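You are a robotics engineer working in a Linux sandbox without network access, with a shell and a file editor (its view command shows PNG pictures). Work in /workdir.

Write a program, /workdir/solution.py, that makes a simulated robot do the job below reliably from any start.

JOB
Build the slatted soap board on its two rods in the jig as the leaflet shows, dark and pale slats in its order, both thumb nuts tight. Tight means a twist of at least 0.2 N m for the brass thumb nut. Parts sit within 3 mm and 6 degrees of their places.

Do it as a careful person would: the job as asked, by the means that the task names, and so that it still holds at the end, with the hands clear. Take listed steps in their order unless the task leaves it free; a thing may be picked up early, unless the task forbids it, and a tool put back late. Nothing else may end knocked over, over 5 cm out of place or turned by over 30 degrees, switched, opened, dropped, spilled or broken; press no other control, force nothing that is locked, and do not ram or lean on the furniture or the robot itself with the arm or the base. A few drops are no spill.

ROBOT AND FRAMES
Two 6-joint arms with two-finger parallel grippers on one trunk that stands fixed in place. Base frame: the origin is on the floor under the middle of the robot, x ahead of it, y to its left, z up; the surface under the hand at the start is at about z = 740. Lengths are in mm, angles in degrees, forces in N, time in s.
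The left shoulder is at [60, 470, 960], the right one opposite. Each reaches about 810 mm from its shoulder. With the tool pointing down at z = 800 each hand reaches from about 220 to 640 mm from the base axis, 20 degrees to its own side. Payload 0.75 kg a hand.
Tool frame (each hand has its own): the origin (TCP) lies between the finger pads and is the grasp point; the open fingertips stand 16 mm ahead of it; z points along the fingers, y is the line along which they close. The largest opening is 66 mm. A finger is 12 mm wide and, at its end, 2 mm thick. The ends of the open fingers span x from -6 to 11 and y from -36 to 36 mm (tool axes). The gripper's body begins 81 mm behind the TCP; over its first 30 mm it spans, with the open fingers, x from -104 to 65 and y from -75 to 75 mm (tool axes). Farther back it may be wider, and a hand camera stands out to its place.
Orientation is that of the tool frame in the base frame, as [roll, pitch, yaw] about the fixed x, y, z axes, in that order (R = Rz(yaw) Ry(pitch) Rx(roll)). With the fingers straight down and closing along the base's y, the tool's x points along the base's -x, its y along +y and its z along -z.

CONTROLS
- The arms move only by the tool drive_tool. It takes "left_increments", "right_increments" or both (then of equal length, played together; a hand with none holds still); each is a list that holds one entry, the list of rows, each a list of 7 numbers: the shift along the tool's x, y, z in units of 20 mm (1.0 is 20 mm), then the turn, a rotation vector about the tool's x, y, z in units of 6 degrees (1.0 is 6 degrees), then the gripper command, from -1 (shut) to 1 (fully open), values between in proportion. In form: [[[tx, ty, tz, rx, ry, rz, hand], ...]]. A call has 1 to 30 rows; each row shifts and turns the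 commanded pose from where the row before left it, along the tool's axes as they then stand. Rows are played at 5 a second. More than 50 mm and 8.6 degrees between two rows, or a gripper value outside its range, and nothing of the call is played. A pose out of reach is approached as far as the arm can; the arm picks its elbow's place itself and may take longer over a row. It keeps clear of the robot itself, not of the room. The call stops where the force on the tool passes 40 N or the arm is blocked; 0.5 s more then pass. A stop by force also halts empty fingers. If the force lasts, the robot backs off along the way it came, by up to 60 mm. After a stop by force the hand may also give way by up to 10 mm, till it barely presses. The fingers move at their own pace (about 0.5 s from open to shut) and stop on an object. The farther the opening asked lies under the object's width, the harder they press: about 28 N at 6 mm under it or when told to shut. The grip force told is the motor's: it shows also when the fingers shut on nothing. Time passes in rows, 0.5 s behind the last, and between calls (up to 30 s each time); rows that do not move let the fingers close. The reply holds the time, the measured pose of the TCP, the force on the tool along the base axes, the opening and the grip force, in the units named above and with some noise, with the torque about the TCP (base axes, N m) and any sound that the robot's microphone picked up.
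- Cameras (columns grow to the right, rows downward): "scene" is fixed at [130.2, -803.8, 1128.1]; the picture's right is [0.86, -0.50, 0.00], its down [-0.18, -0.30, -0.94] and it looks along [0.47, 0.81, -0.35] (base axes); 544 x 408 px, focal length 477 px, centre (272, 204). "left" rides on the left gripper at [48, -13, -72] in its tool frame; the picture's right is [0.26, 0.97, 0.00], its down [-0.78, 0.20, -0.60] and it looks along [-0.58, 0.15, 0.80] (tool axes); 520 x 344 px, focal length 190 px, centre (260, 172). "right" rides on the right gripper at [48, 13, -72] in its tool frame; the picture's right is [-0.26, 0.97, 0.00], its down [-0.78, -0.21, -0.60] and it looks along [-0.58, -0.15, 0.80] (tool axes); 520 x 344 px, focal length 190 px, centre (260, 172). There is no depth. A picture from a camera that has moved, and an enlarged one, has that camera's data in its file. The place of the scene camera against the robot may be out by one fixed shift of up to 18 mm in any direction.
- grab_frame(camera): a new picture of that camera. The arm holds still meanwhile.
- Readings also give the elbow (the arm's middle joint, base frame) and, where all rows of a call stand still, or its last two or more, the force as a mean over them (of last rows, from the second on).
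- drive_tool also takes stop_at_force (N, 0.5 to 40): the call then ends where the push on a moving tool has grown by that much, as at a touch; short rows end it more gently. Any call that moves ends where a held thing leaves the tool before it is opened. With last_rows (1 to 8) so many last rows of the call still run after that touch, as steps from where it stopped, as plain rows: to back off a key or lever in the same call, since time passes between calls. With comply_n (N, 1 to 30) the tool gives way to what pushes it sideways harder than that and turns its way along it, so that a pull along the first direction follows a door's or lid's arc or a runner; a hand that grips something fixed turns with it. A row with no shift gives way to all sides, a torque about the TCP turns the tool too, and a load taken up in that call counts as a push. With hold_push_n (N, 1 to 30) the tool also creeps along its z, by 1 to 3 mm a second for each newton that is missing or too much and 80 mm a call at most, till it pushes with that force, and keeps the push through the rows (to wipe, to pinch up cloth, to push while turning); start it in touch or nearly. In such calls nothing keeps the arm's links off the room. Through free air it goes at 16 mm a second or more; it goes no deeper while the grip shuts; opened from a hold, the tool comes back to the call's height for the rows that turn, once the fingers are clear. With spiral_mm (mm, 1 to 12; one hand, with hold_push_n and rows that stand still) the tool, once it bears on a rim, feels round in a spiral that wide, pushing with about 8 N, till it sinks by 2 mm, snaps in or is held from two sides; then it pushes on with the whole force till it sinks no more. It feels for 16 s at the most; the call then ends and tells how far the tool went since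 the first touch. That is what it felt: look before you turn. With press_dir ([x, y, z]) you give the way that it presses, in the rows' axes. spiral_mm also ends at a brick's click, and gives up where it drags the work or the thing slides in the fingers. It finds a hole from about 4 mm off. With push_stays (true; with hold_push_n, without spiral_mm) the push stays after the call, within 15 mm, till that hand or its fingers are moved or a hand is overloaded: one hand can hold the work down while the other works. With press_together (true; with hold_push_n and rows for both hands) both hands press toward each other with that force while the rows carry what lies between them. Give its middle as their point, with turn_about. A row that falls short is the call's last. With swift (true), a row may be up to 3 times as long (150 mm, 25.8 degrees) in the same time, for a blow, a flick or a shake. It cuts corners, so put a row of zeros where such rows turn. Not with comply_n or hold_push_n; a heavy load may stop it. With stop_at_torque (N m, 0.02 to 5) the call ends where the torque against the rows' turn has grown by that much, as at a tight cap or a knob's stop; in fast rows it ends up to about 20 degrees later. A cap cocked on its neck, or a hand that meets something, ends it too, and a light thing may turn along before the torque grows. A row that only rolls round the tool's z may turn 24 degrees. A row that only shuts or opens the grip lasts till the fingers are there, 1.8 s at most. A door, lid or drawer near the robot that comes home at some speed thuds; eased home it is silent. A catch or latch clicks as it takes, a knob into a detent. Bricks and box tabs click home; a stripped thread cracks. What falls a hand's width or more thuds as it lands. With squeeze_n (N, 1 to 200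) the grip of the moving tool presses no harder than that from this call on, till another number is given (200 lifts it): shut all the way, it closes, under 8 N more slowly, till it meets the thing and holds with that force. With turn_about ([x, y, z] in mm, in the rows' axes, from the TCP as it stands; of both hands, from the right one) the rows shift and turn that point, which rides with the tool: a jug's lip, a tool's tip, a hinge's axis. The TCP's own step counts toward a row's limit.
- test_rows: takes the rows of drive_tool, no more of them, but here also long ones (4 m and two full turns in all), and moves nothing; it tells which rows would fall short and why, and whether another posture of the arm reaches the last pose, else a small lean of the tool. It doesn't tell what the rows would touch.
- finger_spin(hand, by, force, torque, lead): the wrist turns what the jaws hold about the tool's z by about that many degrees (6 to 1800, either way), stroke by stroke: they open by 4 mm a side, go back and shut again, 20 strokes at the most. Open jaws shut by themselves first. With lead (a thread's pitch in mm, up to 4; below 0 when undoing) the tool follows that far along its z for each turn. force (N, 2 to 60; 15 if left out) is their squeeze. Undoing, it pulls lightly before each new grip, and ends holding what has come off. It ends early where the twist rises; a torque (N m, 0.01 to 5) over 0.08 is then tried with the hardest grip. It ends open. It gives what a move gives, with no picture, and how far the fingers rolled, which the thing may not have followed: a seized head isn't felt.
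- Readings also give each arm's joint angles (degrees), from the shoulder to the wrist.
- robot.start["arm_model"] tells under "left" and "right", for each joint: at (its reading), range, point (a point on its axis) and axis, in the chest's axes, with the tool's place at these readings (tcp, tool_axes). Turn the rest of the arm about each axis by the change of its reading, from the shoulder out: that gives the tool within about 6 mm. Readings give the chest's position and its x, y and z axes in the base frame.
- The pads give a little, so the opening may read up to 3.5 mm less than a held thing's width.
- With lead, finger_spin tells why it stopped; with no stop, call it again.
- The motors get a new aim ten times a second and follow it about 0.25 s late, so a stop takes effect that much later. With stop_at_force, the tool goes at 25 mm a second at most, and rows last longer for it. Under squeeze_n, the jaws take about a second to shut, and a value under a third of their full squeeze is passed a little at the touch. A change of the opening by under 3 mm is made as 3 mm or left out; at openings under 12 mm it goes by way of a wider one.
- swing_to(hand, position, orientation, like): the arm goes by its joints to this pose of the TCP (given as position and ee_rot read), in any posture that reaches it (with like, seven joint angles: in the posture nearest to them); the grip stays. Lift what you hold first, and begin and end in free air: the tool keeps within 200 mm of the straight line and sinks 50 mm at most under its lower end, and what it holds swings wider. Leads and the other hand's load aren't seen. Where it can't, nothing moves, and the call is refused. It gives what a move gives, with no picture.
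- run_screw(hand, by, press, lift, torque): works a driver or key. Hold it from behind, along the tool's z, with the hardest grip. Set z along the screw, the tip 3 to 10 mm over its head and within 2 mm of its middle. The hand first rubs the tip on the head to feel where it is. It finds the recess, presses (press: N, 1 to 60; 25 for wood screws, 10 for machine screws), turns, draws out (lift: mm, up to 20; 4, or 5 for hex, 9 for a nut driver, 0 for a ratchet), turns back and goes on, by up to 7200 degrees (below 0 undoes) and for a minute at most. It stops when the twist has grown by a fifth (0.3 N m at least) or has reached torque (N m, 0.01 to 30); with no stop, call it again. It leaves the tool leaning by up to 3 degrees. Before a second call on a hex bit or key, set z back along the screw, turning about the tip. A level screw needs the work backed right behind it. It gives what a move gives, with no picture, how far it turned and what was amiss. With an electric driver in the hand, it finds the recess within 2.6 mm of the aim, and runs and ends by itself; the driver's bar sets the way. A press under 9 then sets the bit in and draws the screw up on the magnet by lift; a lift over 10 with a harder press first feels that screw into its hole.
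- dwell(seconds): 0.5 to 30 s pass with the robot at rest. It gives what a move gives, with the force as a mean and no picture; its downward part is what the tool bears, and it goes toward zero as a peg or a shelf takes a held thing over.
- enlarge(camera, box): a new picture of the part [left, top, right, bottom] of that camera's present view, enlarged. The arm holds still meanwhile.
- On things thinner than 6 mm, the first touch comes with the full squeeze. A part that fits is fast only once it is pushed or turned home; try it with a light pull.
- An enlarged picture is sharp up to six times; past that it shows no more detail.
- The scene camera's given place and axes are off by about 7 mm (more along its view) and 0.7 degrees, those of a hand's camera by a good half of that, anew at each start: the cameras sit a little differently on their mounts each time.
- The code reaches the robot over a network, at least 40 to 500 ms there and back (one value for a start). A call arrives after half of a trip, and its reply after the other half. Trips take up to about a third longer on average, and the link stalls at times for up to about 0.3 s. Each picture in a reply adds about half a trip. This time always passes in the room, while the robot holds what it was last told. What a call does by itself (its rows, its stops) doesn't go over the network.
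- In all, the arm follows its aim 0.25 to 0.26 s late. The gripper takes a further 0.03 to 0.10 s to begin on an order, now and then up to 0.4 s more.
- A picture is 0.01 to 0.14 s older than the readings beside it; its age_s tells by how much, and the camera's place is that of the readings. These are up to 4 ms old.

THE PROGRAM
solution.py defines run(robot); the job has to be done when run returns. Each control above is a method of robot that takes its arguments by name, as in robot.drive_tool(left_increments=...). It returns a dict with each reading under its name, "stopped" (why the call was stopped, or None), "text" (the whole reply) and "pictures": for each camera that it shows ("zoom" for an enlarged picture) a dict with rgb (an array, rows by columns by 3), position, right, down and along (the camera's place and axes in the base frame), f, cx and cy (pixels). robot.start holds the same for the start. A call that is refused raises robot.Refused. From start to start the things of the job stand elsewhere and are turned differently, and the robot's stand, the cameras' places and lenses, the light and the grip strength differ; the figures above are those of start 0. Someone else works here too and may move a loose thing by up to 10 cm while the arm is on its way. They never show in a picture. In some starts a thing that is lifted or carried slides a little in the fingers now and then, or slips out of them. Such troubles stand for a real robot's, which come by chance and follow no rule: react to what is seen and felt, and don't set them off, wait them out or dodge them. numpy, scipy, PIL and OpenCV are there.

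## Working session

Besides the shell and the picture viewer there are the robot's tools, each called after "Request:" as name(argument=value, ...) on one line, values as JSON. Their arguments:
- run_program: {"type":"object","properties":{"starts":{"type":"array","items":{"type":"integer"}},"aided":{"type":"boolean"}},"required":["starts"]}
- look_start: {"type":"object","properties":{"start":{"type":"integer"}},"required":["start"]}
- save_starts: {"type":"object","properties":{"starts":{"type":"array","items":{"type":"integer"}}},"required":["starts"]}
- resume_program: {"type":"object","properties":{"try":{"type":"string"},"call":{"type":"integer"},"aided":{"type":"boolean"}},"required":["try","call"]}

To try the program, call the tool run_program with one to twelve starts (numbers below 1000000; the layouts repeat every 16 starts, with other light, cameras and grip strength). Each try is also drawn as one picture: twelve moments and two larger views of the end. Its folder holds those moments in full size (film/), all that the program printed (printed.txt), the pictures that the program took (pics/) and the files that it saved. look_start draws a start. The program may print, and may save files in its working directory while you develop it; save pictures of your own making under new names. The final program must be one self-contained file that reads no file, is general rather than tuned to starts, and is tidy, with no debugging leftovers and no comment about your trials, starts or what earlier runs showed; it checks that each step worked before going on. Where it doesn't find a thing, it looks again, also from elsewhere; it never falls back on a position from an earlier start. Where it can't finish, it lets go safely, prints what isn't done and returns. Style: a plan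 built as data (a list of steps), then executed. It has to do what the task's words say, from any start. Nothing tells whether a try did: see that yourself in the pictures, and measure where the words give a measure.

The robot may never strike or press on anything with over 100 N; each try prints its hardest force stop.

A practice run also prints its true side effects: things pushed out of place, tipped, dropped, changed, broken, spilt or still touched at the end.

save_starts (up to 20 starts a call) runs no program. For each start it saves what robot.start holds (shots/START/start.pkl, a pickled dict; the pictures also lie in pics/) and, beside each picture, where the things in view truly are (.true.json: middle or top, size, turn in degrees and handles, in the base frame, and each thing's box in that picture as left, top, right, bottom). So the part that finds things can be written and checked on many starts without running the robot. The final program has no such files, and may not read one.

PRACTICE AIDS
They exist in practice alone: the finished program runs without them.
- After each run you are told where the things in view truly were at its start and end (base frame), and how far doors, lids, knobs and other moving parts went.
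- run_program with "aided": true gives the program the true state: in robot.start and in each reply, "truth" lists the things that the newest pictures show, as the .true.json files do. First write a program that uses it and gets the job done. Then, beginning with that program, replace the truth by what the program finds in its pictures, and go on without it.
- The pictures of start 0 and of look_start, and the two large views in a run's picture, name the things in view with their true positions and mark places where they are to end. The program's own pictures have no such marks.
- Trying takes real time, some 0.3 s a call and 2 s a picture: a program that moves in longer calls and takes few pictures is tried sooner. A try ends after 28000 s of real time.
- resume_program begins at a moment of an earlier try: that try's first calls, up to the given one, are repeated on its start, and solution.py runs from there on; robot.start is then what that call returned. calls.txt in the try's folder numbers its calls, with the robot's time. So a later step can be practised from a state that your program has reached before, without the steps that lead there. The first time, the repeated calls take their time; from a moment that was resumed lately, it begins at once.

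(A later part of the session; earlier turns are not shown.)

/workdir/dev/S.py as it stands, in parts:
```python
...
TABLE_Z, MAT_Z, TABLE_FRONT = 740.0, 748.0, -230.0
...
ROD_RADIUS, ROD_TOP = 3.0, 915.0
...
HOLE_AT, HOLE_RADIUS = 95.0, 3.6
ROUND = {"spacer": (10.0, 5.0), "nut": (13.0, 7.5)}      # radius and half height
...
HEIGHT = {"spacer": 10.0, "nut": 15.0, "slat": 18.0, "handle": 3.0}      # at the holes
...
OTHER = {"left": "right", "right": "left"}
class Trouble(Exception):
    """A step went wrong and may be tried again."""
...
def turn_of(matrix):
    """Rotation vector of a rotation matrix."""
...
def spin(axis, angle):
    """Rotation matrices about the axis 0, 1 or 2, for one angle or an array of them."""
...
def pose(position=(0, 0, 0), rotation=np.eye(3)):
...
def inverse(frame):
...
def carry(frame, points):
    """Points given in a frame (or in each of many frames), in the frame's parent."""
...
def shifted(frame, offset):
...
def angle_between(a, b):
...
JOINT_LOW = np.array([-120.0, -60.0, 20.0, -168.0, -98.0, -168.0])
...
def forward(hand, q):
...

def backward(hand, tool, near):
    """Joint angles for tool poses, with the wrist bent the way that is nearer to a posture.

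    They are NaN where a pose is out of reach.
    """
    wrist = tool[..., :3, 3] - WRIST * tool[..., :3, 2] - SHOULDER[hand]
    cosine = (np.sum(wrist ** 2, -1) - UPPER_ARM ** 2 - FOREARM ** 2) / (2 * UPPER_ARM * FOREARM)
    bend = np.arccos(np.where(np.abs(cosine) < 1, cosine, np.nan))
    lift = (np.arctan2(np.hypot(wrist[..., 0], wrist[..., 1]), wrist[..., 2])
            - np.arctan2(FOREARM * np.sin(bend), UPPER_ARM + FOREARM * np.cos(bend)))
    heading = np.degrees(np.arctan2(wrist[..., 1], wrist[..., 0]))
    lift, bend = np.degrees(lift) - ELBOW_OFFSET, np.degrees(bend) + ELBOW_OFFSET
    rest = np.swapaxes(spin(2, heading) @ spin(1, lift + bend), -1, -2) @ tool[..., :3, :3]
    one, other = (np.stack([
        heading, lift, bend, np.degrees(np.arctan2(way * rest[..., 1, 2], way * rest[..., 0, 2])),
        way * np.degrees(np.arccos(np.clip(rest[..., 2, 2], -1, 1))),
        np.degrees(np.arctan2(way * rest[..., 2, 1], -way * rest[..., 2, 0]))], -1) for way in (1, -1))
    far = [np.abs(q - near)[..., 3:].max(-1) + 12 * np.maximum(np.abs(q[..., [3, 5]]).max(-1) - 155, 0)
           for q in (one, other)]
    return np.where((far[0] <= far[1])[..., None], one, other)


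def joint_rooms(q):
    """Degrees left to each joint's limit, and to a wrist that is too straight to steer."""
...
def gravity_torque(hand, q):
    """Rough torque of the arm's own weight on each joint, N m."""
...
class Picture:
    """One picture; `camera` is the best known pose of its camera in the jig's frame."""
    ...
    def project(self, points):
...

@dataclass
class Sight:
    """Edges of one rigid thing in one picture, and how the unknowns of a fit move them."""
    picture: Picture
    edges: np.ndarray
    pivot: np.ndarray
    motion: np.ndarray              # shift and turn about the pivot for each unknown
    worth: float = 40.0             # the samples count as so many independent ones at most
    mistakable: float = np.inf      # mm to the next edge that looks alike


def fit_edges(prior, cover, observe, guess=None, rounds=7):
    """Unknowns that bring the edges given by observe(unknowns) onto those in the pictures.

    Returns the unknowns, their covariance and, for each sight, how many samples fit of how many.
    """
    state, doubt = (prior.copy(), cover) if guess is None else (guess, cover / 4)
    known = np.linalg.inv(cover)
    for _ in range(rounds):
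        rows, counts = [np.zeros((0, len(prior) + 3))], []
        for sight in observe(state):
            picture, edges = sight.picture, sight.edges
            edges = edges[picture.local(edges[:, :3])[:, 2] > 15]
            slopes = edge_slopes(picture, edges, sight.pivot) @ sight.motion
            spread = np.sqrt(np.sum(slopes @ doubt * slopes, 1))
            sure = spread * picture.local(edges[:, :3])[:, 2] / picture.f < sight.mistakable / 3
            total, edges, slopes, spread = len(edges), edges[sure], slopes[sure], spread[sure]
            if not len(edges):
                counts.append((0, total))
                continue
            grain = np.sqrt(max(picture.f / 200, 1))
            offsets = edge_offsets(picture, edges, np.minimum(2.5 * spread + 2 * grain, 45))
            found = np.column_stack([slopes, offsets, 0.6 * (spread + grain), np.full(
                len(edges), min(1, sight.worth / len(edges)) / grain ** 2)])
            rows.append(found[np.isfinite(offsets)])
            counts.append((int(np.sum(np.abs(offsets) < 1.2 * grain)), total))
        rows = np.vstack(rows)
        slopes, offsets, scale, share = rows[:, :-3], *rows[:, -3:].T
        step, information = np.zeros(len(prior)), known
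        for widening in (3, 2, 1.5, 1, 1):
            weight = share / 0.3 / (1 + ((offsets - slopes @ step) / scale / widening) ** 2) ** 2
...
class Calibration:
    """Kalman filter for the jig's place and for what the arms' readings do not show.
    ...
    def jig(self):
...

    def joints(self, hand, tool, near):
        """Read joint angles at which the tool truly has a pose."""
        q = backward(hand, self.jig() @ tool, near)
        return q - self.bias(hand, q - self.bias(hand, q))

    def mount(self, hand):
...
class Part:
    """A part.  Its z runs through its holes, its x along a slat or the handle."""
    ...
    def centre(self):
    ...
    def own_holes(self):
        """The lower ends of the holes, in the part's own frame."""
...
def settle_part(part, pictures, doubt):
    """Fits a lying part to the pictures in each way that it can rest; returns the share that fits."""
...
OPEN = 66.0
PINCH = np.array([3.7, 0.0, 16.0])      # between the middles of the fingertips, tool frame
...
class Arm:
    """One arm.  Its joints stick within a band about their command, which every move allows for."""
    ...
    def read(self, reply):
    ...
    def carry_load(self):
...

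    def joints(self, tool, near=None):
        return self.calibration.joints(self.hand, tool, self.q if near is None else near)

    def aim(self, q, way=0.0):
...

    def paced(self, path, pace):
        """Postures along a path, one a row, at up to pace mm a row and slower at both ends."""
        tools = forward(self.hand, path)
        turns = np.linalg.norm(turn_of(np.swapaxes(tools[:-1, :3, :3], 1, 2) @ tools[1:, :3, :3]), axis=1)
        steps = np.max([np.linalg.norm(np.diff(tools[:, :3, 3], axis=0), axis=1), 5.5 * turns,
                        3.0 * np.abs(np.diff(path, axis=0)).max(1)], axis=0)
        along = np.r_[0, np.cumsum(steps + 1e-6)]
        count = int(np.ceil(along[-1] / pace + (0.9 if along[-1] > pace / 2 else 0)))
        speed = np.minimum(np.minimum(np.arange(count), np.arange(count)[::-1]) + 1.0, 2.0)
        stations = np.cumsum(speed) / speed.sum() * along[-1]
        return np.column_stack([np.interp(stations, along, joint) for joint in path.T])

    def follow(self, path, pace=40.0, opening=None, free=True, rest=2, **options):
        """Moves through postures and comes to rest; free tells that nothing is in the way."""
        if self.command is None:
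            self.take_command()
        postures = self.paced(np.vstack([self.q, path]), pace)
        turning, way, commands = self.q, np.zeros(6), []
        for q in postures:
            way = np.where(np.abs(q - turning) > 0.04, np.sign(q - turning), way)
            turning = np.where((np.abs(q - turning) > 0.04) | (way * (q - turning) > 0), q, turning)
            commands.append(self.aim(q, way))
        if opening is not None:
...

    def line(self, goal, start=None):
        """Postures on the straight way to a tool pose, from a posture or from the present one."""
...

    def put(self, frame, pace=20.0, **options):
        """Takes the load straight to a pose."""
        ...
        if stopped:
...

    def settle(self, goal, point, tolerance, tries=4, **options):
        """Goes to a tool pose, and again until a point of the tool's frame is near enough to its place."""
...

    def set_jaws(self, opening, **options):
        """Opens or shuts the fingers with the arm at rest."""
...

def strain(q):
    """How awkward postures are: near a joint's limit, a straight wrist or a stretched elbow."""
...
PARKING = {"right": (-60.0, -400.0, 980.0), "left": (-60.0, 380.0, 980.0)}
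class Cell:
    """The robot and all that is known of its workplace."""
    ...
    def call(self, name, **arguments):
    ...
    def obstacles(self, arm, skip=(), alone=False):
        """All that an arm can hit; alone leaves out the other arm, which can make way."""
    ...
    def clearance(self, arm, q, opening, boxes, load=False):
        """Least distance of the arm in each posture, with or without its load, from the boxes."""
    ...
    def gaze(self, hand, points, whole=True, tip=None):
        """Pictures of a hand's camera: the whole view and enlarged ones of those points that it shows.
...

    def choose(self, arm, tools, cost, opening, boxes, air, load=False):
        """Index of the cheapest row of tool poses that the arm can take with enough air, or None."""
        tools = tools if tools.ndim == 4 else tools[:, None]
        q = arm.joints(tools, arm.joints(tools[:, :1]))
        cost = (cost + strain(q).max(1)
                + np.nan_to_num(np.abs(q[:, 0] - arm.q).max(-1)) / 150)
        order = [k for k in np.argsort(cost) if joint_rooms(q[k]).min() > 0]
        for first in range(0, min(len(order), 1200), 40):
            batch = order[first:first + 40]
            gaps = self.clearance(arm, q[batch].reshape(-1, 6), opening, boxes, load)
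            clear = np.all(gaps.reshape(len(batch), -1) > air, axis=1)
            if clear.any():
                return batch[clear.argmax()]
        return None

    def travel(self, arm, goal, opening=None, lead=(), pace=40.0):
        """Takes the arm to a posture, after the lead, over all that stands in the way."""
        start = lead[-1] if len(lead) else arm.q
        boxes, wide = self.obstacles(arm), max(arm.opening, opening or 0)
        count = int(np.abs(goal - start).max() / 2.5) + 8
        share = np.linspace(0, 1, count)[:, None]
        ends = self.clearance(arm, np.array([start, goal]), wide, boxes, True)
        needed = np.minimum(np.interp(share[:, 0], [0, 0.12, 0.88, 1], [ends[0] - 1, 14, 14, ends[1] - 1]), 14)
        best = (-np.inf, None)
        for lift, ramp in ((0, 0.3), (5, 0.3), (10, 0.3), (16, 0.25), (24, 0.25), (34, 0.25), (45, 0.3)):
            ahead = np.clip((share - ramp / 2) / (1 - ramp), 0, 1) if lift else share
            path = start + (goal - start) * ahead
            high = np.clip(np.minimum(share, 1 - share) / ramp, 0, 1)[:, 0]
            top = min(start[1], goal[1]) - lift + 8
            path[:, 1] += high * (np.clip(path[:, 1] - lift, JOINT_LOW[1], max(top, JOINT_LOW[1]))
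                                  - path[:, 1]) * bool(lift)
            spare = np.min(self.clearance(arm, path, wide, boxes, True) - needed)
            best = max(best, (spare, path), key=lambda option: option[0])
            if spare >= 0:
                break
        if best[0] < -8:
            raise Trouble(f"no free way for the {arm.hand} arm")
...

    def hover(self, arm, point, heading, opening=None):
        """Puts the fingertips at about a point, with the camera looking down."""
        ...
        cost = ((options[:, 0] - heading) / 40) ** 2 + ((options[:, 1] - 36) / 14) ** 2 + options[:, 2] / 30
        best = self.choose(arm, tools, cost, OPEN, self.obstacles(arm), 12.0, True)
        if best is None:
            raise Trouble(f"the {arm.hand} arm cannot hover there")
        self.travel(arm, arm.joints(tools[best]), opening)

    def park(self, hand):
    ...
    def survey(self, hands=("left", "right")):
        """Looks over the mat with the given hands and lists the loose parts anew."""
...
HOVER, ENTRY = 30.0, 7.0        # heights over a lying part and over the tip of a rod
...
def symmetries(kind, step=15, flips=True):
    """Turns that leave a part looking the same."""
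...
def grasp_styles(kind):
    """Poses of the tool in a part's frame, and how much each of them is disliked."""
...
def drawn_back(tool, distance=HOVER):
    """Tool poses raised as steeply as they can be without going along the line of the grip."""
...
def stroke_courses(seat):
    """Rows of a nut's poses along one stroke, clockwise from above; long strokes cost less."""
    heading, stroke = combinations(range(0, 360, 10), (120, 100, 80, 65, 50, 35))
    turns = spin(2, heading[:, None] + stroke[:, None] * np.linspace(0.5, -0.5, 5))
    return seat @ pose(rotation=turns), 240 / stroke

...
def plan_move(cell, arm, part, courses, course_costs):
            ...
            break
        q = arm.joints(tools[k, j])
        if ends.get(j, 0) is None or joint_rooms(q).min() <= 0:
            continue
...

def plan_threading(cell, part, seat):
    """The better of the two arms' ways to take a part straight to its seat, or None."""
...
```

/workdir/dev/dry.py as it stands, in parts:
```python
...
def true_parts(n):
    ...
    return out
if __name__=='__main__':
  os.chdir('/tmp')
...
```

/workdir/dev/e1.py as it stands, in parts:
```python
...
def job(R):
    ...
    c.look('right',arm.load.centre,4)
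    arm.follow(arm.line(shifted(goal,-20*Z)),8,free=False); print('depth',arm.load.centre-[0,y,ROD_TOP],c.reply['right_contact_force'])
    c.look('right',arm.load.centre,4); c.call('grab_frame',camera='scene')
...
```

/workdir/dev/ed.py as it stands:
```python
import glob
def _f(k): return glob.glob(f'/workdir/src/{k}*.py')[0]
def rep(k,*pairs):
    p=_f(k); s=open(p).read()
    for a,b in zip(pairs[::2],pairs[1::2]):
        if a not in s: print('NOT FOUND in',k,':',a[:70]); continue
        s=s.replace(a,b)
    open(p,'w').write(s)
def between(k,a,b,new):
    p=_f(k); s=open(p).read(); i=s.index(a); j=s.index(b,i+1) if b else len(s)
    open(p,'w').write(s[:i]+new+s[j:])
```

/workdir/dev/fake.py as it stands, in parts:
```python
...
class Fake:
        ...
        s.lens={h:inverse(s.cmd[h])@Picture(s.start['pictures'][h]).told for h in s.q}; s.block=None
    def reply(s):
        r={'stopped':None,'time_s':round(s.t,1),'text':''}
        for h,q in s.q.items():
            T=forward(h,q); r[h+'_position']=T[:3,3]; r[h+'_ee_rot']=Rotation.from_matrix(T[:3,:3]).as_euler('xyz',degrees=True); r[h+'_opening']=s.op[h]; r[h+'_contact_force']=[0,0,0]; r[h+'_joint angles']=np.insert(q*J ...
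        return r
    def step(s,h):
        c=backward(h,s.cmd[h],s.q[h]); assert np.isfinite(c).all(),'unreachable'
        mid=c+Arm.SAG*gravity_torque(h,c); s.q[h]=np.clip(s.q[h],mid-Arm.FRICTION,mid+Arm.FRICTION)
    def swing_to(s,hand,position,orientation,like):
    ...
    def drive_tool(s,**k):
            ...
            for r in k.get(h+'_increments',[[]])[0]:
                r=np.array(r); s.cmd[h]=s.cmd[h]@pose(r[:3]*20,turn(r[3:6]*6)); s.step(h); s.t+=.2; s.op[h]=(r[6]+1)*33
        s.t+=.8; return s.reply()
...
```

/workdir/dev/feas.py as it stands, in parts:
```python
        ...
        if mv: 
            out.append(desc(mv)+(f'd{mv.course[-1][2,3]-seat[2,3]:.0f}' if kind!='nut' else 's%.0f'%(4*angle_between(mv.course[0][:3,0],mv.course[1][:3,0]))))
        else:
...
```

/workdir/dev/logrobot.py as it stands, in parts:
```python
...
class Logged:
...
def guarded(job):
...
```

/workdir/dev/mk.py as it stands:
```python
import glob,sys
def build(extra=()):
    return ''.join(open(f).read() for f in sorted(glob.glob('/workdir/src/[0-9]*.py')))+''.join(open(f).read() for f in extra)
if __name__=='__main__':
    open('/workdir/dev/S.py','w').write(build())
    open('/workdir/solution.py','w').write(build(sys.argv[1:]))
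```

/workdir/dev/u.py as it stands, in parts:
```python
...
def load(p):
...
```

```bash
cd /workdir/dev; cat > ../src/80_skills.py <<'EOF'


# ---------------------------------------------------------------------------------------------
# Taking, threading and letting go

SUNK = ROD_TOP - 3.5            # a hole lower than this has gone over the tip
GRIP_PLAY = {"spacer": (2.0, 0.5, 1.5, 1.0, 5.0, 0.1), "nut": (2.0, 0.5, 1.5, 1.0, 2.0, 0.1),
             "slat": (3.0, 0.8, 2.0, 0.7, 2.5, 0.8), "handle": (3.0, 0.8, 2.0, 3.0, 3.0, 1.2)}


class Missing(Trouble):
    """A part is not where it was."""


class Reconsider(Trouble):
    """A part lies otherwise than was thought, so its grasp has to be planned anew."""


def tip_under(hole):
    return np.array([0.0, np.sign(hole[1]) * HOLE_AT, ROD_TOP])


def holds(arm):
    """Whether the fingers stand as wide as the load."""
    return arm.load is not None and -4.5 < arm.opening - arm.load.width < 2.0


def check_hold(arm):
    if not holds(arm):
        raise Missing(f"the {arm.load.kind} is not between the fingers")


def measure_grip(arm, pictures):
    """Finds how the load lies in the fingers."""
    part = arm.load
    check_hold(arm)
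    lever = np.eye(6)
    lever[:3, 3:] = np.radians(np.cross(np.eye(3), -carry(inverse(arm.grip), PINCH))).T
    cover = lever @ np.diag(np.square(GRIP_PLAY[part.kind])) @ lever.T
    frame, share = fit_part(part, pictures, cover, tries=4)
    if share < 0.6:
        frame, share = fit_part(part, pictures, 6 * cover, tries=12)
    if share < 0.45:
        raise Trouble(f"the {part.kind} in the hand cannot be made out")
    part.frame, arm.grip = frame, inverse(arm.tool()) @ frame


def take(cell, move):
    """Looks closely at a part and grips it."""
    arm, part = move.arm, move.part
    above = drawn_back(move.taken @ move.style)
    cell.make_way(arm, [above, move.course[0] @ move.style])
    cell.travel(arm, arm.joints(above), move.opening)
    marks = [part.centre] if part.kind in ROUND else carry(part.frame, [[-HOLE_AT, 0, 5], [HOLE_AT, 0, 5]])
    pictures = cell.gaze(arm.hand, marks)
    if settle_part(part, pictures, 2.5) < 0.5:
        raise Missing(f"the {part.kind} is not where it was")
    frames = part.frame @ symmetries(part.kind, 2)
    taken = frames[np.linalg.norm((frames - move.taken)[:, :3, :3], axis=(1, 2)).argmin()]
    tool = taken @ move.style
    if (angle_between(taken[:3, 2], move.taken[:3, 2]) > 10 or cell.clearance(
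            arm, arm.joints(tool[None]), move.opening, cell.obstacles(arm, [part])).min() < -1.5):
        raise Reconsider(f"the {part.kind} lies otherwise")
    if np.linalg.norm((drawn_back(tool) - arm.tool())[:3, 3]) > 6:
        arm.follow(arm.line(drawn_back(tool, 20)), 20.0)
    arm.settle(tool, PINCH, 1.3, tries=3)
    arm.set_jaws(0.0)
    cell.loose.remove(part)
    middle = carry(inverse(arm.tool()), carry(taken, carry(move.style, PINCH) * [1, 0, 1]))
    arm.load, arm.grip = part, shifted(inverse(arm.tool()) @ taken, -middle[1] * Y)
    check_hold(arm)


def lift(arm, height=35.0):
    """Postures that raise the tool straight up."""
    return arm.line(shifted(arm.tool(), height * Z))


def let_go(arm):
    """Opens the fingers and draws them back."""
    arm.set_jaws(arm.load.width + 9)
    arm.load = None
    back = arm.tool()[:3, 2] * -42 + 8 * Z
    arm.follow(arm.line(shifted(arm.tool(), back)), 25.0, free=False)


def shift(cell, move):
    """Lays the held part down on the mat."""
    arm, part = move.arm, move.part
    cell.travel(arm, arm.joints(move.course[0] @ inverse(arm.grip)), lead=lift(arm))
    measure_grip(arm, cell.gaze(arm.hand, [carry(arm.tool(), PINCH)]))
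    arm.put(move.course[-1], free=False)
    let_go(arm)
    cell.loose.append(part)
    if settle_part(part, cell.gaze(arm.hand, [part.centre]), 4.0) < 0.5:
        raise Missing(f"the {part.kind} did not stay where it was laid")


def line_up(cell, move):
    """Holds the load beside the tips of the rods, where the cameras see both."""
    arm, part, entry = move.arm, move.part, move.course[0]
    camera_side = np.sign(cell.calibration.mount(arm.hand)[1, 3] * move.style[1, 1])
    aside = [-part.width / 2 - 13, 0, 2] if part.kind in ROUND else [-12, -camera_side * (part.width / 2 + 11), 4]
    stage = shifted(entry @ pose(aside), max(0.0, ROD_TOP + ENTRY - carry(entry, part.own_holes())[0, 2]) * Z)
    lead = lift(arm) if part.centre[2] < MAT_Z + 30 else ()
    if part.kind not in ROUND:
        cell.park(OTHER[arm.hand])
    cell.travel(arm, arm.joints(stage @ inverse(arm.grip)), lead=lead)
    check_hold(arm)
    holes = part.holes()
    first = int(np.argmin(holes @ arm.tool()[:3, 2]))
    watchers = [(arm.hand, first)]
    if part.kind not in ROUND:
        tip = tip_under(holes[1 - first])
        cell.hover(cell.arms[OTHER[arm.hand]], tip * [1, 1.25, 1] + 65 * Z, -90 * np.sign(tip[1]), OPEN)
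        watchers.append((OTHER[arm.hand], 1 - first))
    pictures = []
    for hand, hole in watchers:
        tip = tip_under(holes[hole])
        pictures += cell.gaze(hand, [0.6 * (holes[hole] + HEIGHT[part.kind] * Z) + 0.4 * tip], tip=tip)
    measure_grip(arm, pictures)
    return watchers


def watch(cell, arm, watchers):
    """Measures the grip anew, from close views of the holes."""
    tops = arm.load.holes() + HEIGHT[arm.load.kind] * Z
    measure_grip(arm, [picture for hand, hole in watchers
                       for picture in cell.gaze(hand, [tops[hole]], whole=False)])


def with_holes_at(part, entry, heights):
    """The pose of a part in line with the rods, with its holes so high over their tips."""
    holes = part.own_holes()
    slope = np.degrees(np.arcsin((heights[0] - heights[-1]) / (2 * HOLE_AT)))
    frame = entry @ pose(rotation=spin(1, slope))
    return shifted(frame, carry(entry, holes.mean(0)) * [1, 1, 0] + (ROD_TOP + np.mean(heights)) * Z
                   - carry(frame, holes.mean(0)))


def enter(cell, move, watchers, hole, over, under):
    """Sets one hole of the load over its rod's tip and lowers it, until it goes on."""
    arm, part, entry = move.arm, move.part, move.course[0]
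    alone = hole == watchers[0][1]
    for aside in ((0, 0), (0, 0), (0, 1.3), (0, -1.3)):
        aside = entry[:3, :2] @ aside
        high, low = (shifted(with_holes_at(part, entry, heights), aside) for heights in (over, under))
        arm.settle(high @ inverse(arm.grip), carry(arm.grip, part.own_holes()[hole]), 0.8, free=alone)
        arm.put(low, 8.0, free=False)
        if not alone or part.holes()[hole, 2] < SUNK:
            watch(cell, arm, watchers)
        miss = part.holes()[hole] - tip_under(part.holes()[hole])
        if part.holes()[hole, 2] < SUNK and np.hypot(miss[0], miss[1]) < 4:
            return
        arm.put(shifted(part.frame, (over[hole] - miss[2]) * Z) if alone else high, free=False)
    raise Trouble(f"the {part.kind} does not go on the rod")


def thread(cell, move):
    """Puts the held spacer, slat or handle on the rods, leads it down and lets it go."""
    arm, part = move.arm, move.part
    watchers = line_up(cell, move)
    first = watchers[0][1]
    if part.kind in ROUND:
        enter(cell, move, watchers, first, [4.0], [-8.0])
    else:
        order = 1 - 2 * first
        enter(cell, move, watchers, first, [4.0, 16.0][::order], [-7.0, 5.0][::order])
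        enter(cell, move, watchers, 1 - first, [-7.0, 5.0][::order], [-7.5, -7.5])
    arm.put(move.course[-1], 22.0, free=False)
    let_go(arm)
    return watchers
EOF
python3 - <<'EOF'
from ed import *
between(60,"    def park(self","    def survey",'''    def park(self, hand):
        if self.arms[hand].tool()[1, 3] / PARKING[hand][1] < 0.8:
            self.hover(self.arms[hand], np.array(PARKING[hand]), 0)

    def make_way(self, arm, tools):
        """Parks the other arm if it is near any of the tool poses that this one is to take."""
        other = self.arms[OTHER[arm.hand]]
        side = np.sign(PARKING[other.hand][1])
        if side * other.tool()[1, 3] < max(side * tool[1, 3] for tool in tools) + 220:
            self.park(other.hand)

''')
EOF
cat > e3.py <<'EOF'


def job(R):
    c=Cell(R); c.survey(); print('survey',R.t,[(k,sum(p.kind==k for p in c.loose)) for k in('slat','handle','nut','spacer')])
    def best(kind,seat,shade=''):
        mv=[plan_threading(c,p,seat) for p in c.loose if p.kind==kind and p.shade==shade]
        return min(filter(None,mv),key=lambda m:m.cost)
    z=766
    for kind,shade,seat in [('spacer','',pose([0,-95,z+5])),('spacer','',pose([0,95,z+5])),('slat','pale',pose([0,0,z+19],spin(2,90)))]:
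        mv=best(kind,seat,shade); take(c,mv); w=thread(c,mv); part=mv.part
        P=[p for h,k in w for p in c.gaze(h,[carry(seat@inverse(seat)@pose(seat[:3,3],mv.course[-1][:3,:3]),part.own_holes()[k])+HEIGHT[kind]*Z])]
        part.frame=pose(seat[:3,3],mv.course[-1][:3,:3]); f,sh=fit_part(part,P,np.diag([1.5,1.5,3,2,2,.5])**2); print('seated',R.t,sh,f[:3,3]-seat[:3,3]); c.stack.append(part)
    checkpoint(c,'slat')
    seat=pose([0,-95,916.5]); mv=best('nut',seat); take(c,mv); arm=mv.arm; part=mv.part; line_up(c,mv); checkpoint(c,'nut',mv)
    nut_test(c,mv)

def nut_test(c,mv):
    arm=mv.arm; part=mv.part; R=c.robot
    e=mv.course[0]
    def say(t): print(t,R.t,part.holes()[0]-[0,-95,915],'F',c.reply['right_contact_force'],'T',c.reply['right_wrist_torque'],arm.opening)
    arm.settle(with_holes_at(part,e,[4.])@inverse(arm.grip),carry(arm.grip,part.own_holes()[0]),.7); say('over')
    arm.put(with_holes_at(part,e,[-5.]),8,free=False); say('down'); watch(c,arm,[('right',0)]); say('seen')
    c.call('enlarge',camera='scene',box=scene_box(c,[0,-95,915]))
    half=angle_between(e[:3,0],mv.course[2][:3,0]); g=arm.grip
    def arc(a,b,z): return arm.joints(with_holes_at(part,mv.course[2],[z])@pose(rotation=spin(2,np.linspace(a,b,30)))@inverse(g))
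    for k in range(4):
        print(arm.follow(arc(half,-half,-4.-k*.3),40,free=False,stop_at_torque=.3)); say('turned')
        c.call('enlarge',camera='scene',box=scene_box(c,[0,-95,915]))
        zz=part.holes()[0,2]-915; arm.set_jaws(38); arm.load=None; c.gaze('right',[part.centre],whole=False)
        arm.follow(arc(-half,half,zz),40); c.gaze('right',[part.centre],whole=False); arm.set_jaws(0); arm.load=part; arm.carry_load(); say('shut')
        if not holds(arm): break
    arm.put(shifted(part.frame,8*Z),8,free=False); say('pull'); c.call('enlarge',camera='scene',box=scene_box(c,[0,-95,915]))
    let_go(arm)
run=guarded(job)
EOF
cat >> logrobot.py <<'EOF'
VERBOSE=True
CUR=[None]
def say(*a):
    if VERBOSE: print('%.0f'%CUR[0].t,*a)
def checkpoint(c,name,*more):
    R=c.robot; c.robot=None
    pickle.dump((c,more,R.start,R.n),open(f'ck_{name}.pkl','wb')); c.robot=R; print('CK',name,'call',R.n,'t',R.t)
def restore(R,path):
    c,more,start,n=pickle.load(open(path,'rb')); R.start=start; R.n=n; c.robot=R; return (c,*more)
def scene_box(c,point,zoom=6):
    p=Picture(c.robot.start['pictures']['scene']); x=p.project(carry(c.calibration.jig(),point)); size=np.round(p.size/zoom)
    lo=np.clip(np.round(x-size/2),0,p.size-size); return [int(v) for v in (*lo,*(lo+size))]
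_init=Logged.__init__
def _init2(s,robot): _init(s,robot); CUR[0]=s
Logged.__init__=_init2
_mg=measure_grip
def measure_grip(arm,pictures):
    f=arm.load.frame.copy(); _mg(arm,pictures); d=inverse(f)@arm.load.frame
    say('  grip',arm.load.kind,'%.2f'%SHARE[0],d[:3,3].round(1),turn_of(d[:3,:3]).round(1),'holes',np.round([h-tip_under(h) for h in arm.load.holes()],1).tolist())
SHARE=[0]
_fp=fit_part
def fit_part(*a,**k):
    f,s=_fp(*a,**k); SHARE[0]=s; return f,s
_st=Arm.settle
def _settle(self,goal,point,tol,*a,**k):
    n=CUR[0].n; _st(self,goal,point,tol,*a,**k); say('  settle',CUR[0].n-n,(carry(self.tool(),point)-carry(goal,point)).round(1))
Arm.settle=_settle
_pin=Calibration.pin
def _pin2(self,picture,seen,true): say('  pin',picture.hand,(seen-true)[:2].round(1)); _pin(self,picture,seen,true)
Calibration.pin=_pin2
_take=take
def take(cell,move):
    c0=move.part.centre.copy(); t=np.degrees(np.arctan2(move.style[0,2],-move.style[2,2]))
    say('take',move.part.kind,move.arm.hand,c0.round(),'tilt %.0f cost %.1f'%(t,move.cost)); _take(cell,move); say('  held %.1f'%move.arm.opening,(move.part.centre-c0).round(1))
EOF
python3 mk.py logrobot.py e3.py; python3 - <<'EOF'
import re
s=open('/workdir/dev/fake.py').read()
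s=s.replace("s.op[h]=(r[6]+1)*33","s.op[h]=max((r[6]+1)*33,s.held(h))").replace("    def reply(s):","    def held(s,h): return s.width\n    width=0\n    def reply(s):")
s=s.replace("s.q[h]=np.clip(s.q[h],mid-Arm.FRICTION,mid+Arm.FRICTION)","F=Arm.FRICTION+Arm.LOADED*np.abs(gravity_torque(h,c)); s.q[h]=np.clip(s.q[h],mid-F,mid+F)")
s=s.replace("r[h+'_contact_force']=[0,0,0];","r[h+'_contact_force']=[0,0,0]; r[h+'_wrist_torque']=[0,0,0];")
open('/workdir/dev/fake.py','w').write(s)
s=open('/workdir/dev/dry.py').read()
s=s[:s.index("if __name__")]+'''def with_nuts(n):
    P=true_parts(n); f=f'/workdir/runs/007_start{n%16}/log.pkl'
    P=[p for p in P if p.kind!='nut']
    if os.path.exists(f): return P+[m.Part(k,fr,sh) for k,sh,fr in pickle.load(open(f,'rb'))[1][0][1] if k=='nut']
    return P+[m.Part('nut',pose([x,y,755.5])) for x,y in ((-20,-345),(70,-200))]
if __name__=='__main__':
  os.chdir('/tmp'); tk=m.take
  for n in map(int,sys.argv[1:]):
    F=Fake(n); P=with_nuts(n)
    def take(c,mv): F.width=mv.part.width-1; tk(c,mv)
    m.take=take; m.find_parts=lambda *a:P; m.settle_part=lambda *a:1.; m.fit_part=lambda p,*a,**k:(p.frame,1.); m.run(F)
'''
open('/workdir/dev/dry.py','w').write(s)
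EOF
python3 dry.py 0
```

```text
survey 37.0 [('slat', 5), ('handle', 1), ('nut', 2), ('spacer', 10)]
37 take spacer right [-199. -102.  749.] tilt 38 cost 0.1
48   settle 1 [0.1 0.  0. ]
49   held 19.0 [0. 0. 0.]
58   grip spacer 0.00 [ 0. -0.  0.] [-0. -0.  0.] holes [[-22.7, 4.0, 9.0]]
60   settle 1 [0. 0. 0.]
62   grip spacer 0.00 [0. 0. 0.] [0. 0. 0.] holes [[0.0, 0.0, -8.0]]
seated 69.0 1.0 [0. 0. 0.]
69 take spacer right [ 103. -332.  753.] tilt 38 cost 0.2
79   settle 1 [-0. -0. -0.]
80   held 19.0 [0. 0. 0.]
85   grip spacer 0.00 [0. 0. 0.] [ 0. -0. -0.] holes [[-22.6, -4.0, 9.0]]
88   settle 1 [0. 0. 0.]
90   grip spacer 0.00 [0. 0. 0.] [ 0. -0.  0.] holes [[0.0, 0.0, -8.0]]
seated 96.5 1.0 [0. 0. 0.]
96 take slat left [-30. 293. 757.] tilt 40 cost 0.2
112   settle 1 [-0.  0. -0.]
114   held 23.0 [0. 0. 0.]
123   grip slat 0.00 [0. 0. 0.] [ 0.  0. -0.] holes [[-23.0, 12.0, 11.0], [-23.0, 12.0, 11.0]]
127   settle 1 [0. 0. 0.]
129   grip slat 0.00 [0. 0. 0.] [-0. -0.  0.] holes [[0.0, -0.2, -6.9], [0.0, 0.2, 5.1]]
131   settle 1 [ 0.  -0.   0.1]
134   grip slat 0.00 [0. 0. 0.] [-0. -0.  0.] holes [[0.0, 0.0, -7.5], [0.0, 0.0, -7.5]]
seated 140.3 1.0 [0. 0. 0.]
CK slat call 80 t 140.3
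140 take nut right [-187. -310.  757.] tilt 38 cost 2.2
150   settle 1 [-0. -0. -0.]
151   held 25.0 [0. 0. 0.]
155   grip nut 0.00 [0. 0. 0.] [-0. -0. -0.] holes [[4.5, -25.6, 9.0]]
CK nut call 88 t 154.9
158   settle 1 [-0. -0. -0.]
over 157.9 [-0. -0.  4.] F [0, 0, 0] T [0, 0, 0] 25.0
down 159.9 [ 0.01  0.   -4.98] F [0, 0, 0] T [0, 0, 0] 25.0
160   grip nut 0.00 [0. 0. 0.] [-0.  0. -0.] holes [[0.0, 0.0, -5.0]]
seen 159.9 [ 0.01  0.   -4.98] F [0, 0, 0] T [0, 0, 0] 25.0
None
turned 169.0 [-0.01  0.   -4.02] F [0, 0, 0] T [0, 0, 0] 25.0
shut 180.6 [ 0.   -0.   -4.02] F [0, 0, 0] T [0, 0, 0] 25.0
None
turned 189.2 [-0.01  0.   -4.31] F [0, 0, 0] T [0, 0, 0] 25.0
shut 200.8 [ 0.   -0.   -4.31] F [0, 0, 0] T [0, 0, 0] 25.0
None
turned 209.4 [-0.01 -0.   -4.61] F [0, 0, 0] T [0, 0, 0] 25.0
shut 221.0 [ 0.   -0.   -4.61] F [0, 0, 0] T [0, 0, 0] 25.0
None
turned 229.6 [ 0.   -0.01 -4.91] F [0, 0, 0] T [0, 0, 0] 25.0
shut 241.2 [ 0.   -0.   -4.91] F [0, 0, 0] T [0, 0, 0] 25.0
pull 243.0 [-0.03 -0.01  3.1 ] F [0, 0, 0] T [0, 0, 0] 25.0
end t 246.0 calls 132
```

```bash
cd /workdir/dev; python3 - <<'EOF'
from ed import *
rep(10,'''def backward(hand, tool, near):
    """Joint angles for tool poses, with the wrist bent the way that is nearer to a posture.

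    They are NaN where a pose is out of reach.
    """''','''def backward(hand, tool, near, alike=False):
    """Joint angles for tool poses; NaN where a pose is out of reach.

    The wrist is bent the way that is nearer to the given posture or, with alike, as in it.
    """''','''    return np.where((far[0] <= far[1])[..., None], one, other)''','''    return np.where(near[..., 4:5] > 0 if alike else (far[0] <= far[1])[..., None], one, other)''')
rep(30,'''    def joints(self, hand, tool, near):''','''    def joints(self, hand, tool, near, alike):''',"backward(hand, self.jig() @ tool, near)","backward(hand, self.jig() @ tool, near, alike)")
rep(50,'''    def joints(self, tool, near=None):
        return self.calibration.joints(self.hand, tool, self.q if near is None else near)
''','''    def joints(self, tool, like=None):
        """Postures for tool poses, with the wrist bent like in a given one, else the handier way."""
        return self.calibration.joints(self.hand, tool, self.q if like is None else like, like is not None)
''')
rep(70,"        q = arm.joints(tools[k, j])\n","        q = arm.joints(tools[k, j], arm.joints(tools[k, j, 1]))\n")
rep(80,"arm.joints(tool[None]), move","arm.joints(tool[None], arm.q), move")
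s=open('e3.py').read().replace("@inverse(g))","@inverse(g),arm.q)"); open('e3.py','w').write(s)
EOF
python3 mk.py logrobot.py e3.py; python3 dry.py 0 8 11 4 | grep -E "turned|Trace|Error|Troub|end t|take"
```

```text
37 take spacer right [-199. -102.  749.] tilt 38 cost 0.1
69 take spacer right [ 103. -332.  753.] tilt 38 cost 0.2
96 take slat left [-30. 293. 757.] tilt 40 cost 0.2
140 take nut right [-187. -310.  757.] tilt 38 cost 2.2
turned 177.6 [-0.01  0.   -4.02] F [0, 0, 0] T [0, 0, 0] 25.0
turned 215.0 [-0.01  0.   -4.31] F [0, 0, 0] T [0, 0, 0] 25.0
turned 252.4 [-0.   -0.   -4.61] F [0, 0, 0] T [0, 0, 0] 25.0
turned 289.8 [ 0.   -0.01 -4.9 ] F [0, 0, 0] T [0, 0, 0] 25.0
end t 314.8 calls 140
37 take spacer right [-196. -197.  750.] tilt 38 cost 0.1
68 take spacer right [ -54. -105.  753.] tilt 42 cost 0.4
90 take slat left [-30. 293. 757.] tilt 52 cost 4.1
136 take nut right [-173.  -85.  754.] tilt 42 cost 2.4
turned 175.6 [-0.01  0.   -4.01] F [0, 0, 0] T [0, 0, 0] 25.0
turned 213.0 [-0.01  0.   -4.32] F [0, 0, 0] T [0, 0, 0] 25.0
turned 250.4 [-0.02 -0.   -4.63] F [0, 0, 0] T [0, 0, 0] 25.0
turned 288.2 [-0.02 -0.   -4.93] F [0, 0, 0] T [0, 0, 0] 25.0
end t 313.2 calls 139
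38 take spacer right [-45.  21. 753.] tilt 38 cost 0.1
60 take spacer right [ 111. -323.  753.] tilt 42 cost 0.5
91 take slat left [-30. 347. 757.] tilt 12 cost 3.2
137 take nut right [  35. -313.  755.] tilt 38 cost 2.5
turned 182.0 [-0.01  0.   -4.  ] F [0, 0, 0] T [0, 0, 0] 25.0
turned 219.4 [-0.01  0.   -4.3 ] F [0, 0, 0] T [0, 0, 0] 25.0
turned 256.8 [-0.01  0.01 -4.6 ] F [0, 0, 0] T [0, 0, 0] 25.0
turned 294.2 [-0.01  0.01 -4.9 ] F [0, 0, 0] T [0, 0, 0] 25.0
end t 319.2 calls 142
37 take spacer right [-136. -150.  753.] tilt 38 cost 0.1
59 take spacer right [  -3. -291.  753.] tilt 38 cost 0.1
d,seat,shade); take(c,mv); w=thread(c,mv); part=mv.part
  File "/workdir/dev/dry.py", line 22, in take
    def take(c,mv): F.width=mv.part.width-1; tk(c,mv)
  File "/workdir/solution.py", line 1759, in take
    say('take',move.part.kind,move.arm.hand,c0.round(),'tilt %.0f cost %.1f'%(t,move.cost)); _take(cell,move); say('  held %.1f'%move.arm.opening,(move.part.centre-c0).round(1))
  File "/workdir/solution.py", line 1572, in take
    raise Trouble(f"no free way for the {arm.hand} arm")
sol.Trouble: no free way for the right arm
end t 59.2 calls 34
```

```bash
cd /workdir/dev; cat > /tmp/dbg.py <<'EOF'
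import sys; sys.path.insert(0,'/workdir/dev')
from dry import *
os.chdir('/tmp'); tk=m.take
tv=m.Cell.travel
def travel(self,arm,goal,*a,**k):
    try: tv(self,arm,goal,*a,**k)
    except m.Trouble: print(arm.q,goal,arm.tool()[:3,3],arm.tool(goal)[:3,3],self.clearance(arm,np.array([arm.q,goal]),34,self.obstacles(arm),True)); raise
m.Cell.travel=travel
def nt(c,mv): print(mv.arm.joints(mv.course@mv.style,mv.arm.q),mv.arm.q)
m.nut_test=nt
for n in (0,4):
    F=Fake(n); P=with_nuts(n)
    def take(c,mv): F.width=mv.part.width-1; tk(c,mv)
    m.VERBOSE=False
    m.take=take; m.find_parts=lambda *a:P; m.settle_part=lambda *a:1.; m.fit_part=lambda p,*a,**k:(p.frame,1.); m.run(F)
EOF
python3 /tmp/dbg.py | cut -c1-250
```

```text
survey 37.0 [('slat', 5), ('handle', 1), ('nut', 2), ('spacer', 10)]
seated 69.0 1.0 [0. 0. 0.]
seated 96.5 1.0 [0. 0. 0.]
seated 140.3 1.0 [0. 0. 0.]
CK slat call 80 t 140.3
CK nut call 88 t 154.9
[[  17.06   34.76   71.52   38.18   72.37   81.38]
 [  20.31   22.91   91.65   39.03   45.82  102.74]
 [  28.23   16.84  101.27   16.25   24.7   150.68]
 [  37.73   18.31   98.99  -33.44   31.03 -133.57]
 [  44.03   26.78   85.26  -42.75   55.62 -100.07]] [14.13 33.77 71.48 37.81 74.97 79.81]
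end t 154.9 calls 88
survey 37.4 [('slat', 5), ('handle', 1), ('nut', 2), ('spacer', 10)]
seated 59.2 1.0 [0. 0. 0.]
[ 44.53  23.39 116.59 113.57 -33.11 104.51] [-11.35  39.71  92.37  33.81  71.79  41.14] [-35.44 -88.83 823.56] [  -0.4  -300.71  792.55] [21.59 21.8 ]
ile "/tmp/dbg.py", line 13, in take
    def take(c,mv): F.width=mv.part.width-1; tk(c,mv)
                                             ~~^^^^^^
  File "/workdir/solution.py", line 1759, in take
    say('take',move.part.kind,move.arm.hand,c0.round(),'tilt %.0f cost %.1f'%(t,move.cost)); _take(cell,move); say('  held %.1f'%move.arm.opening,(move.part.centre-c0).round(1))
                                                                                             ~~~~~^^^^^^^^^^^
  File "/workdir/solution.py", line 1572, in take
    cell.travel(arm, arm.joints(above), move.opening)
    ~~~~~~~~~~~^^^^^^^^^^^^^^^^^^^^^^^^^^^^^^^^^^^^^^
  File "/tmp/dbg.py", line 6, in travel
    try: tv(self,arm,goal,*a,**k)
         ~~^^^^^^^^^^^^^^^^^^^^^^
  File "/workdir/solution.py", line 1333, in travel
    raise Trouble(f"no free way for the {arm.hand} arm")
sol.Trouble: no free way for the right arm

end t 59.2 calls 34
```

```bash
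cd /workdir/dev; python3 - <<'EOF'
from ed import *
between(60,"    def choose(self","    def hover(self",'''    def choose(self, arm, tools, cost, opening, boxes, air, load=False):
        """The cheapest row of tool poses that the arm can follow with enough air.

        Returns its index and its first posture, or None.
        """
        q = np.concatenate([arm.joints(tools, way * np.ones(6)) for way in (1, -1)])
        cost = np.tile(cost, 2) + effort(q) + np.nan_to_num(np.abs(q[:, 0] - arm.q).max(-1)) / 150
        order = np.argsort(cost)[:min(np.isfinite(cost).sum(), 800)]
        for first in range(0, len(order), 20):
            batch = order[first:first + 20]
            gaps = self.clearance(arm, q[batch].reshape(-1, 6), opening, boxes, load)
            clear = batch[np.all(gaps.reshape(len(batch), -1) > air, axis=1)]
            if len(clear):
                return clear[0] % len(tools), q[clear[0], 0]
        return None

    def travel(self, arm, goal, opening=None, lead=(), pace=44.0):
        """Takes the arm to a posture, after the lead, over all that stands in the way."""
        start = lead[-1] if len(lead) else arm.q
        boxes, wide = self.obstacles(arm), max(arm.opening, opening or 0)
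        paths = [np.vstack([up, arch(up[-1], down[-1], lift), down[::-1]])
                 for up in arm.climbs(start) for down in arm.climbs(goal)
                 for lift in (0, 5, 10, 16, 24, 34, 45)]
        ends, best = self.clearance(arm, np.array([start, goal]), wide, boxes, True), (-np.inf, None)
        for path in sorted(paths, key=lambda path: arm.lengths(path)[-1]):
            along = arm.lengths(path)
            needed = np.minimum(np.minimum(ends[0] - 1 + along / 4, ends[1] - 1 + (along[-1] - along) / 4), 14)
            spare = np.min(self.clearance(arm, path, wide, boxes, True) - needed)
            best = max(best, (spare, path), key=lambda option: option[0])
            if spare >= 0:
                break
        if best[0] < -8:
            raise Trouble(f"no free way for the {arm.hand} arm")
        arm.go(np.vstack([*lead, best[1]]), pace, opening=opening)

''')
rep(60,'''        best = self.choose(arm, tools, cost, OPEN, self.obstacles(arm), 12.0, True)
''','''        best = self.choose(arm, tools[:, None], cost, OPEN, self.obstacles(arm), 12.0, True)
''',"self.travel(arm, arm.joints(tools[best]), opening)","self.travel(arm, best[1], opening)")
between(50,"    def paced(self","    def follow(self",'''    def lengths(self, path):
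        """The way along a path to each of its postures, with turns counted as mm too."""
        tools = forward(self.hand, path)
        turns = np.linalg.norm(turn_of(np.swapaxes(tools[:-1, :3, :3], 1, 2) @ tools[1:, :3, :3]), axis=1)
        steps = np.max([np.linalg.norm(np.diff(tools[:, :3, 3], axis=0), axis=1), 5.5 * turns,
                        3.0 * np.abs(np.diff(path, axis=0)).max(1)], axis=0)
        return np.r_[0, np.cumsum(steps + 1e-6)]

    def paced(self, path, pace):
        """Postures along a path, one a row, at up to pace mm a row and slower at both ends."""
        along = self.lengths(path)
        count = int(np.ceil(along[-1] / pace + (0.9 if along[-1] > pace / 2 else 0)))
        speed = np.minimum(np.minimum(np.arange(count), np.arange(count)[::-1]) + 1.0, 2.0)
        stations = np.cumsum(speed) / speed.sum() * along[-1]
        return np.column_stack([np.interp(stations, along, joint) for joint in path.T])

''')
between(50,"    def put(self","    def set_jaws",'''    def climbs(self, q):
        """Ways to leave a posture: as it is and, where the arm can, straight up to above the rods."""
        tool = self.tool(q)
        rise = ROD_TOP + 45 - tool[2, 3]
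        path = self.joints(pose(np.linspace(0, rise, 12)[:, None] * Z) @ tool, q)
        return [q[None]] + [path] * bool(rise > 20 and np.isfinite(effort(path)))

    def go(self, path, pace=20.0, **options):
        """Follows a path on which the arm should not be stopped."""
        stopped = self.follow(path, pace, **options)
        if stopped:
            raise Trouble(f"the {self.hand} arm was stopped: {stopped}")

    def put(self, frame, pace=20.0, **options):
        """Takes the load straight to a pose."""
        self.go(self.line(frame @ inverse(self.grip)), pace, **options)

    def settle(self, goal, point, tolerance, tries=4, **options):
        """Goes to a tool pose, and again until a point in the tool's frame is near enough."""
        for _ in range(tries):
            self.go(self.line(goal), **options)
            miss = carry(self.tool(), point) - carry(goal, point)
            if np.hypot(miss[0], miss[1]) < tolerance and abs(miss[2]) < 1.5 * tolerance + 0.5:
                break

''')
between(50,"def strain(q):",None,'''def effort(q):
    """How awkward rows of postures are: near a joint's limit, a straight wrist or a stretched elbow.

    It is infinite for a row that the arm cannot follow.
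    """
    rooms, steps = joint_rooms(q), np.abs(np.diff(q, axis=-2, prepend=q[..., :1, :])).max(-1)
    tight = np.maximum(1 - rooms / [15, 10, 22, 25, 18, 20], 0) ** 2 @ [1, 1, 3, 1, 2, 1]
    return np.where((rooms.min((-1, -2)) > 0) & (steps.max(-1) < 60),
                    tight.max(-1) + steps.sum(-1) / 200, np.inf)


def arch(start, goal, lift):
    """Postures from one to another, with the shoulder raised by some degrees on the way."""
    share = np.linspace(0, 1, int(np.abs(goal - start).max() / 2.5) + 8)[:, None]
    if not lift:
        return start + (goal - start) * share
    path = start + (goal - start) * np.clip((share - 0.14) / 0.72, 0, 1)
    top = max(min(start[1], goal[1]) - lift + 8, JOINT_LOW[1])
    raised = np.clip(path[:, 1] - lift, JOINT_LOW[1], top)
    path[:, 1] += np.clip(np.minimum(share, 1 - share)[:, 0] / 0.28, 0, 1) * (raised - path[:, 1])
    return path
''')
between(70,"@dataclass\nclass Move","def plan_threading",'''@dataclass
class Move:
    """How an arm takes a part, and the poses through which it leads the part at the end."""
    arm: Arm
    part: Part
    taken: np.ndarray               # the part's frame, turned by one of its symmetries
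    style: np.ndarray               # the tool in that frame
    opening: float
    approach: np.ndarray            # the arm's posture over the part
    course: np.ndarray
    arrival: np.ndarray             # the arm's posture at the start of the course
    cost: float


def rough_effort(arm, tools):
    """Effort of rows of tool poses with the better of the wrist's two bends, uncalibrated."""
    tools = arm.calibration.jig() @ tools
    return np.minimum(*(effort(backward(arm.hand, tools, way * np.ones(6), True)) for way in (1, -1)))


def plan_move(cell, arm, part, courses, course_costs):
    """The best way for an arm to take a part and lead it along one of the courses, or None."""
    styles, style_costs = grasp_styles(part.kind)
    frames = part.frame @ symmetries(part.kind)
    tools = frames[:, None] @ styles
    tools = np.stack([drawn_back(tools), tools], 2)
    taking = rough_effort(arm, tools) + style_costs + 2 * np.abs(tools[:, :, 0, 2, 1])
    if np.isinf(taking).all():
        return None
    leaving = rough_effort(arm, courses @ styles[:, None, None]) + course_costs
    least = taking + leaving.min(1)
    order = np.argsort(least, axis=None)[:min(np.isfinite(least).sum(), 600)]
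    boxes, ends, best = cell.obstacles(arm, [part], alone=True), {}, None
    for k, j in zip(*np.unravel_index(order, least.shape)):
        if best and least[k, j] > best.cost - 0.3:
            break
        if ends.get(j, 0) is None:
            continue
        for air in (14, 8):
            start = cell.choose(arm, tools[k, j][None], [0.0], part.width + air, boxes, 0.5)
            if start:
                break
        else:
            continue
        if j not in ends:
            ends[j] = cell.choose(arm, courses @ styles[j], course_costs, part.width + 8, boxes, 1.5)
        if ends[j]:
            cost = taking[k, j] + leaving[j, ends[j][0]] + (14 - air) / 6
            if best is None or cost < best.cost:
                best = Move(arm, part, frames[k], styles[j], part.width + air, start[1],
                            courses[ends[j][0]], ends[j][1], cost)
    return best


''')
rep(70,"(120, 100, 80, 65, 50, 35)","(130, 110, 90, 70, 55, 40, 30)","np.linspace(0.5, -0.5, 5)","np.linspace(0.5, -0.5, 7)","240 / stroke","120 / stroke")
rep(80,"""    above = drawn_back(move.taken @ move.style)
    cell.make_way(arm, [above, move.course[0] @ move.style])
    cell.travel(arm, arm.joints(above), move.opening)
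""","""    cell.make_way(arm, [move.taken @ move.style, move.course[0] @ move.style])
    cell.travel(arm, move.approach, move.opening)
""","arm.joints(move.course[0] @ inverse(arm.grip)), lead","arm.joints(move.course[0] @ inverse(arm.grip), move.arrival), lead",
"arm.joints(stage @ inverse(arm.grip)), lead","arm.joints(stage @ inverse(arm.grip), move.arrival), lead",
"arm.follow(arm.line(drawn_back(tool, 20)), 20.0)","arm.go(arm.line(drawn_back(tool, 20)))",
"arm.follow(arm.line(shifted(arm.tool(), back)), 25.0, free=False)","arm.go(arm.line(shifted(arm.tool(), back)), 25.0, free=False)")
s=open('e3.py').read().replace("mv.course[2]","mv.course[3]"); open('e3.py','w').write(s)
s=open('feas.py').read().replace("4*angle_between","6*angle_between"); open('feas.py','w').write(s)
EOF
python3 mk.py logrobot.py e3.py; python3 dry.py 0 8 11 4 | grep -E "turned|Trace|Error|Troub|end t|take"
```

```text
35 take spacer right [  49. -273.  753.] tilt 38 cost 0.2
best(kind,seat,shade); take(c,mv); w=thread(c,mv); part=mv.part
  File "/workdir/dev/dry.py", line 22, in take
    def take(c,mv): F.width=mv.part.width-1; tk(c,mv)
  File "/workdir/solution.py", line 1788, in take
    say('take',move.part.kind,move.arm.hand,c0.round(),'tilt %.0f cost %.1f'%(t,move.cost)); _take(cell,move); say('  held %.1f'%move.arm.opening,(move.part.centre-c0).round(1))
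  File "/workdir/solution.py", line 1601, in take
    raise Trouble(f"no free way for the {arm.hand} arm")
sol.Trouble: no free way for the right arm
end t 34.6 calls 17
36 take spacer right [ -54. -105.  753.] tilt 38 cost 0.2
58 take spacer right [ -88. -319.  753.] tilt 42 cost 0.5
86 take slat left [-30. 293. 757.] tilt 52 cost 4.1
124 take nut right [-173.  -85.  754.] tilt 38 cost 2.5
turned 155.2 [-0.03 -0.02 -4.03] F [0, 0, 0] T [0, 0, 0] 25.0
turned 164.6 [-0.04 -0.02 -4.33] F [0, 0, 0] T [0, 0, 0] 25.0
turned 174.0 [-0.04 -0.02 -4.63] F [0, 0, 0] T [0, 0, 0] 25.0
turned 183.4 [-0.04 -0.02 -4.93] F [0, 0, 0] T [0, 0, 0] 25.0
end t 194.4 calls 123
36 take spacer right [ 111. -323.  753.] tilt 38 cost 0.2
59 take spacer left [-45.  21. 753.] tilt 38 cost 0.2
87 take slat left [-30. 347. 757.] tilt 12 cost 3.3
128 take nut right [  35. -313.  755.] tilt 38 cost 2.5
turned 149.2 [-0.04 -0.02 -4.03] F [0, 0, 0] T [0, 0, 0] 25.0
turned 158.6 [-0.04 -0.03 -4.34] F [0, 0, 0] T [0, 0, 0] 25.0
turned 168.0 [-0.04 -0.03 -4.64] F [0, 0, 0] T [0, 0, 0] 25.0
turned 177.4 [-0.04 -0.03 -4.94] F [0, 0, 0] T [0, 0, 0] 25.0
end t 188.4 calls 122
36 take spacer right [107.  -5. 753.] tilt 38 cost 0.3
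58 take spacer right [  93. -201.  753.] tilt 38 cost 0.2
86 take slat left [-30. 293. 757.] tilt 48 cost 5.3
126 take nut right [-167.  -31.  755.] tilt 34 cost 2.2
turned 160.6 [-0.02 -0.01 -4.02] F [0, 0, 0] T [0, 0, 0] 25.0
turned 170.8 [-0.02 -0.01 -4.32] F [0, 0, 0] T [0, 0, 0] 25.0
turned 181.0 [-0.02 -0.01 -4.61] F [0, 0, 0] T [0, 0, 0] 25.0
turned 191.2 [-0.03 -0.01 -4.91] F [0, 0, 0] T [0, 0, 0] 25.0
end t 202.6 calls 123
```

```bash
cd /workdir/dev; sed -i 's/for n in (0,4)/for n in (0,)/' /tmp/dbg.py; python3 /tmp/dbg.py | cut -c1-250 | head -3
```

```text
survey 34.6 [('slat', 5), ('handle', 1), ('nut', 2), ('spacer', 10)]
[ 46.53  29.12  76.24 146.38 -53.56  57.35] [ 25.86  51.08  69.58 138.96 -73.12 113.72] [ -7.4  -20.   952.78] [  46.4  -263.29  792.55] [56.95  5.96]
^^^^
```

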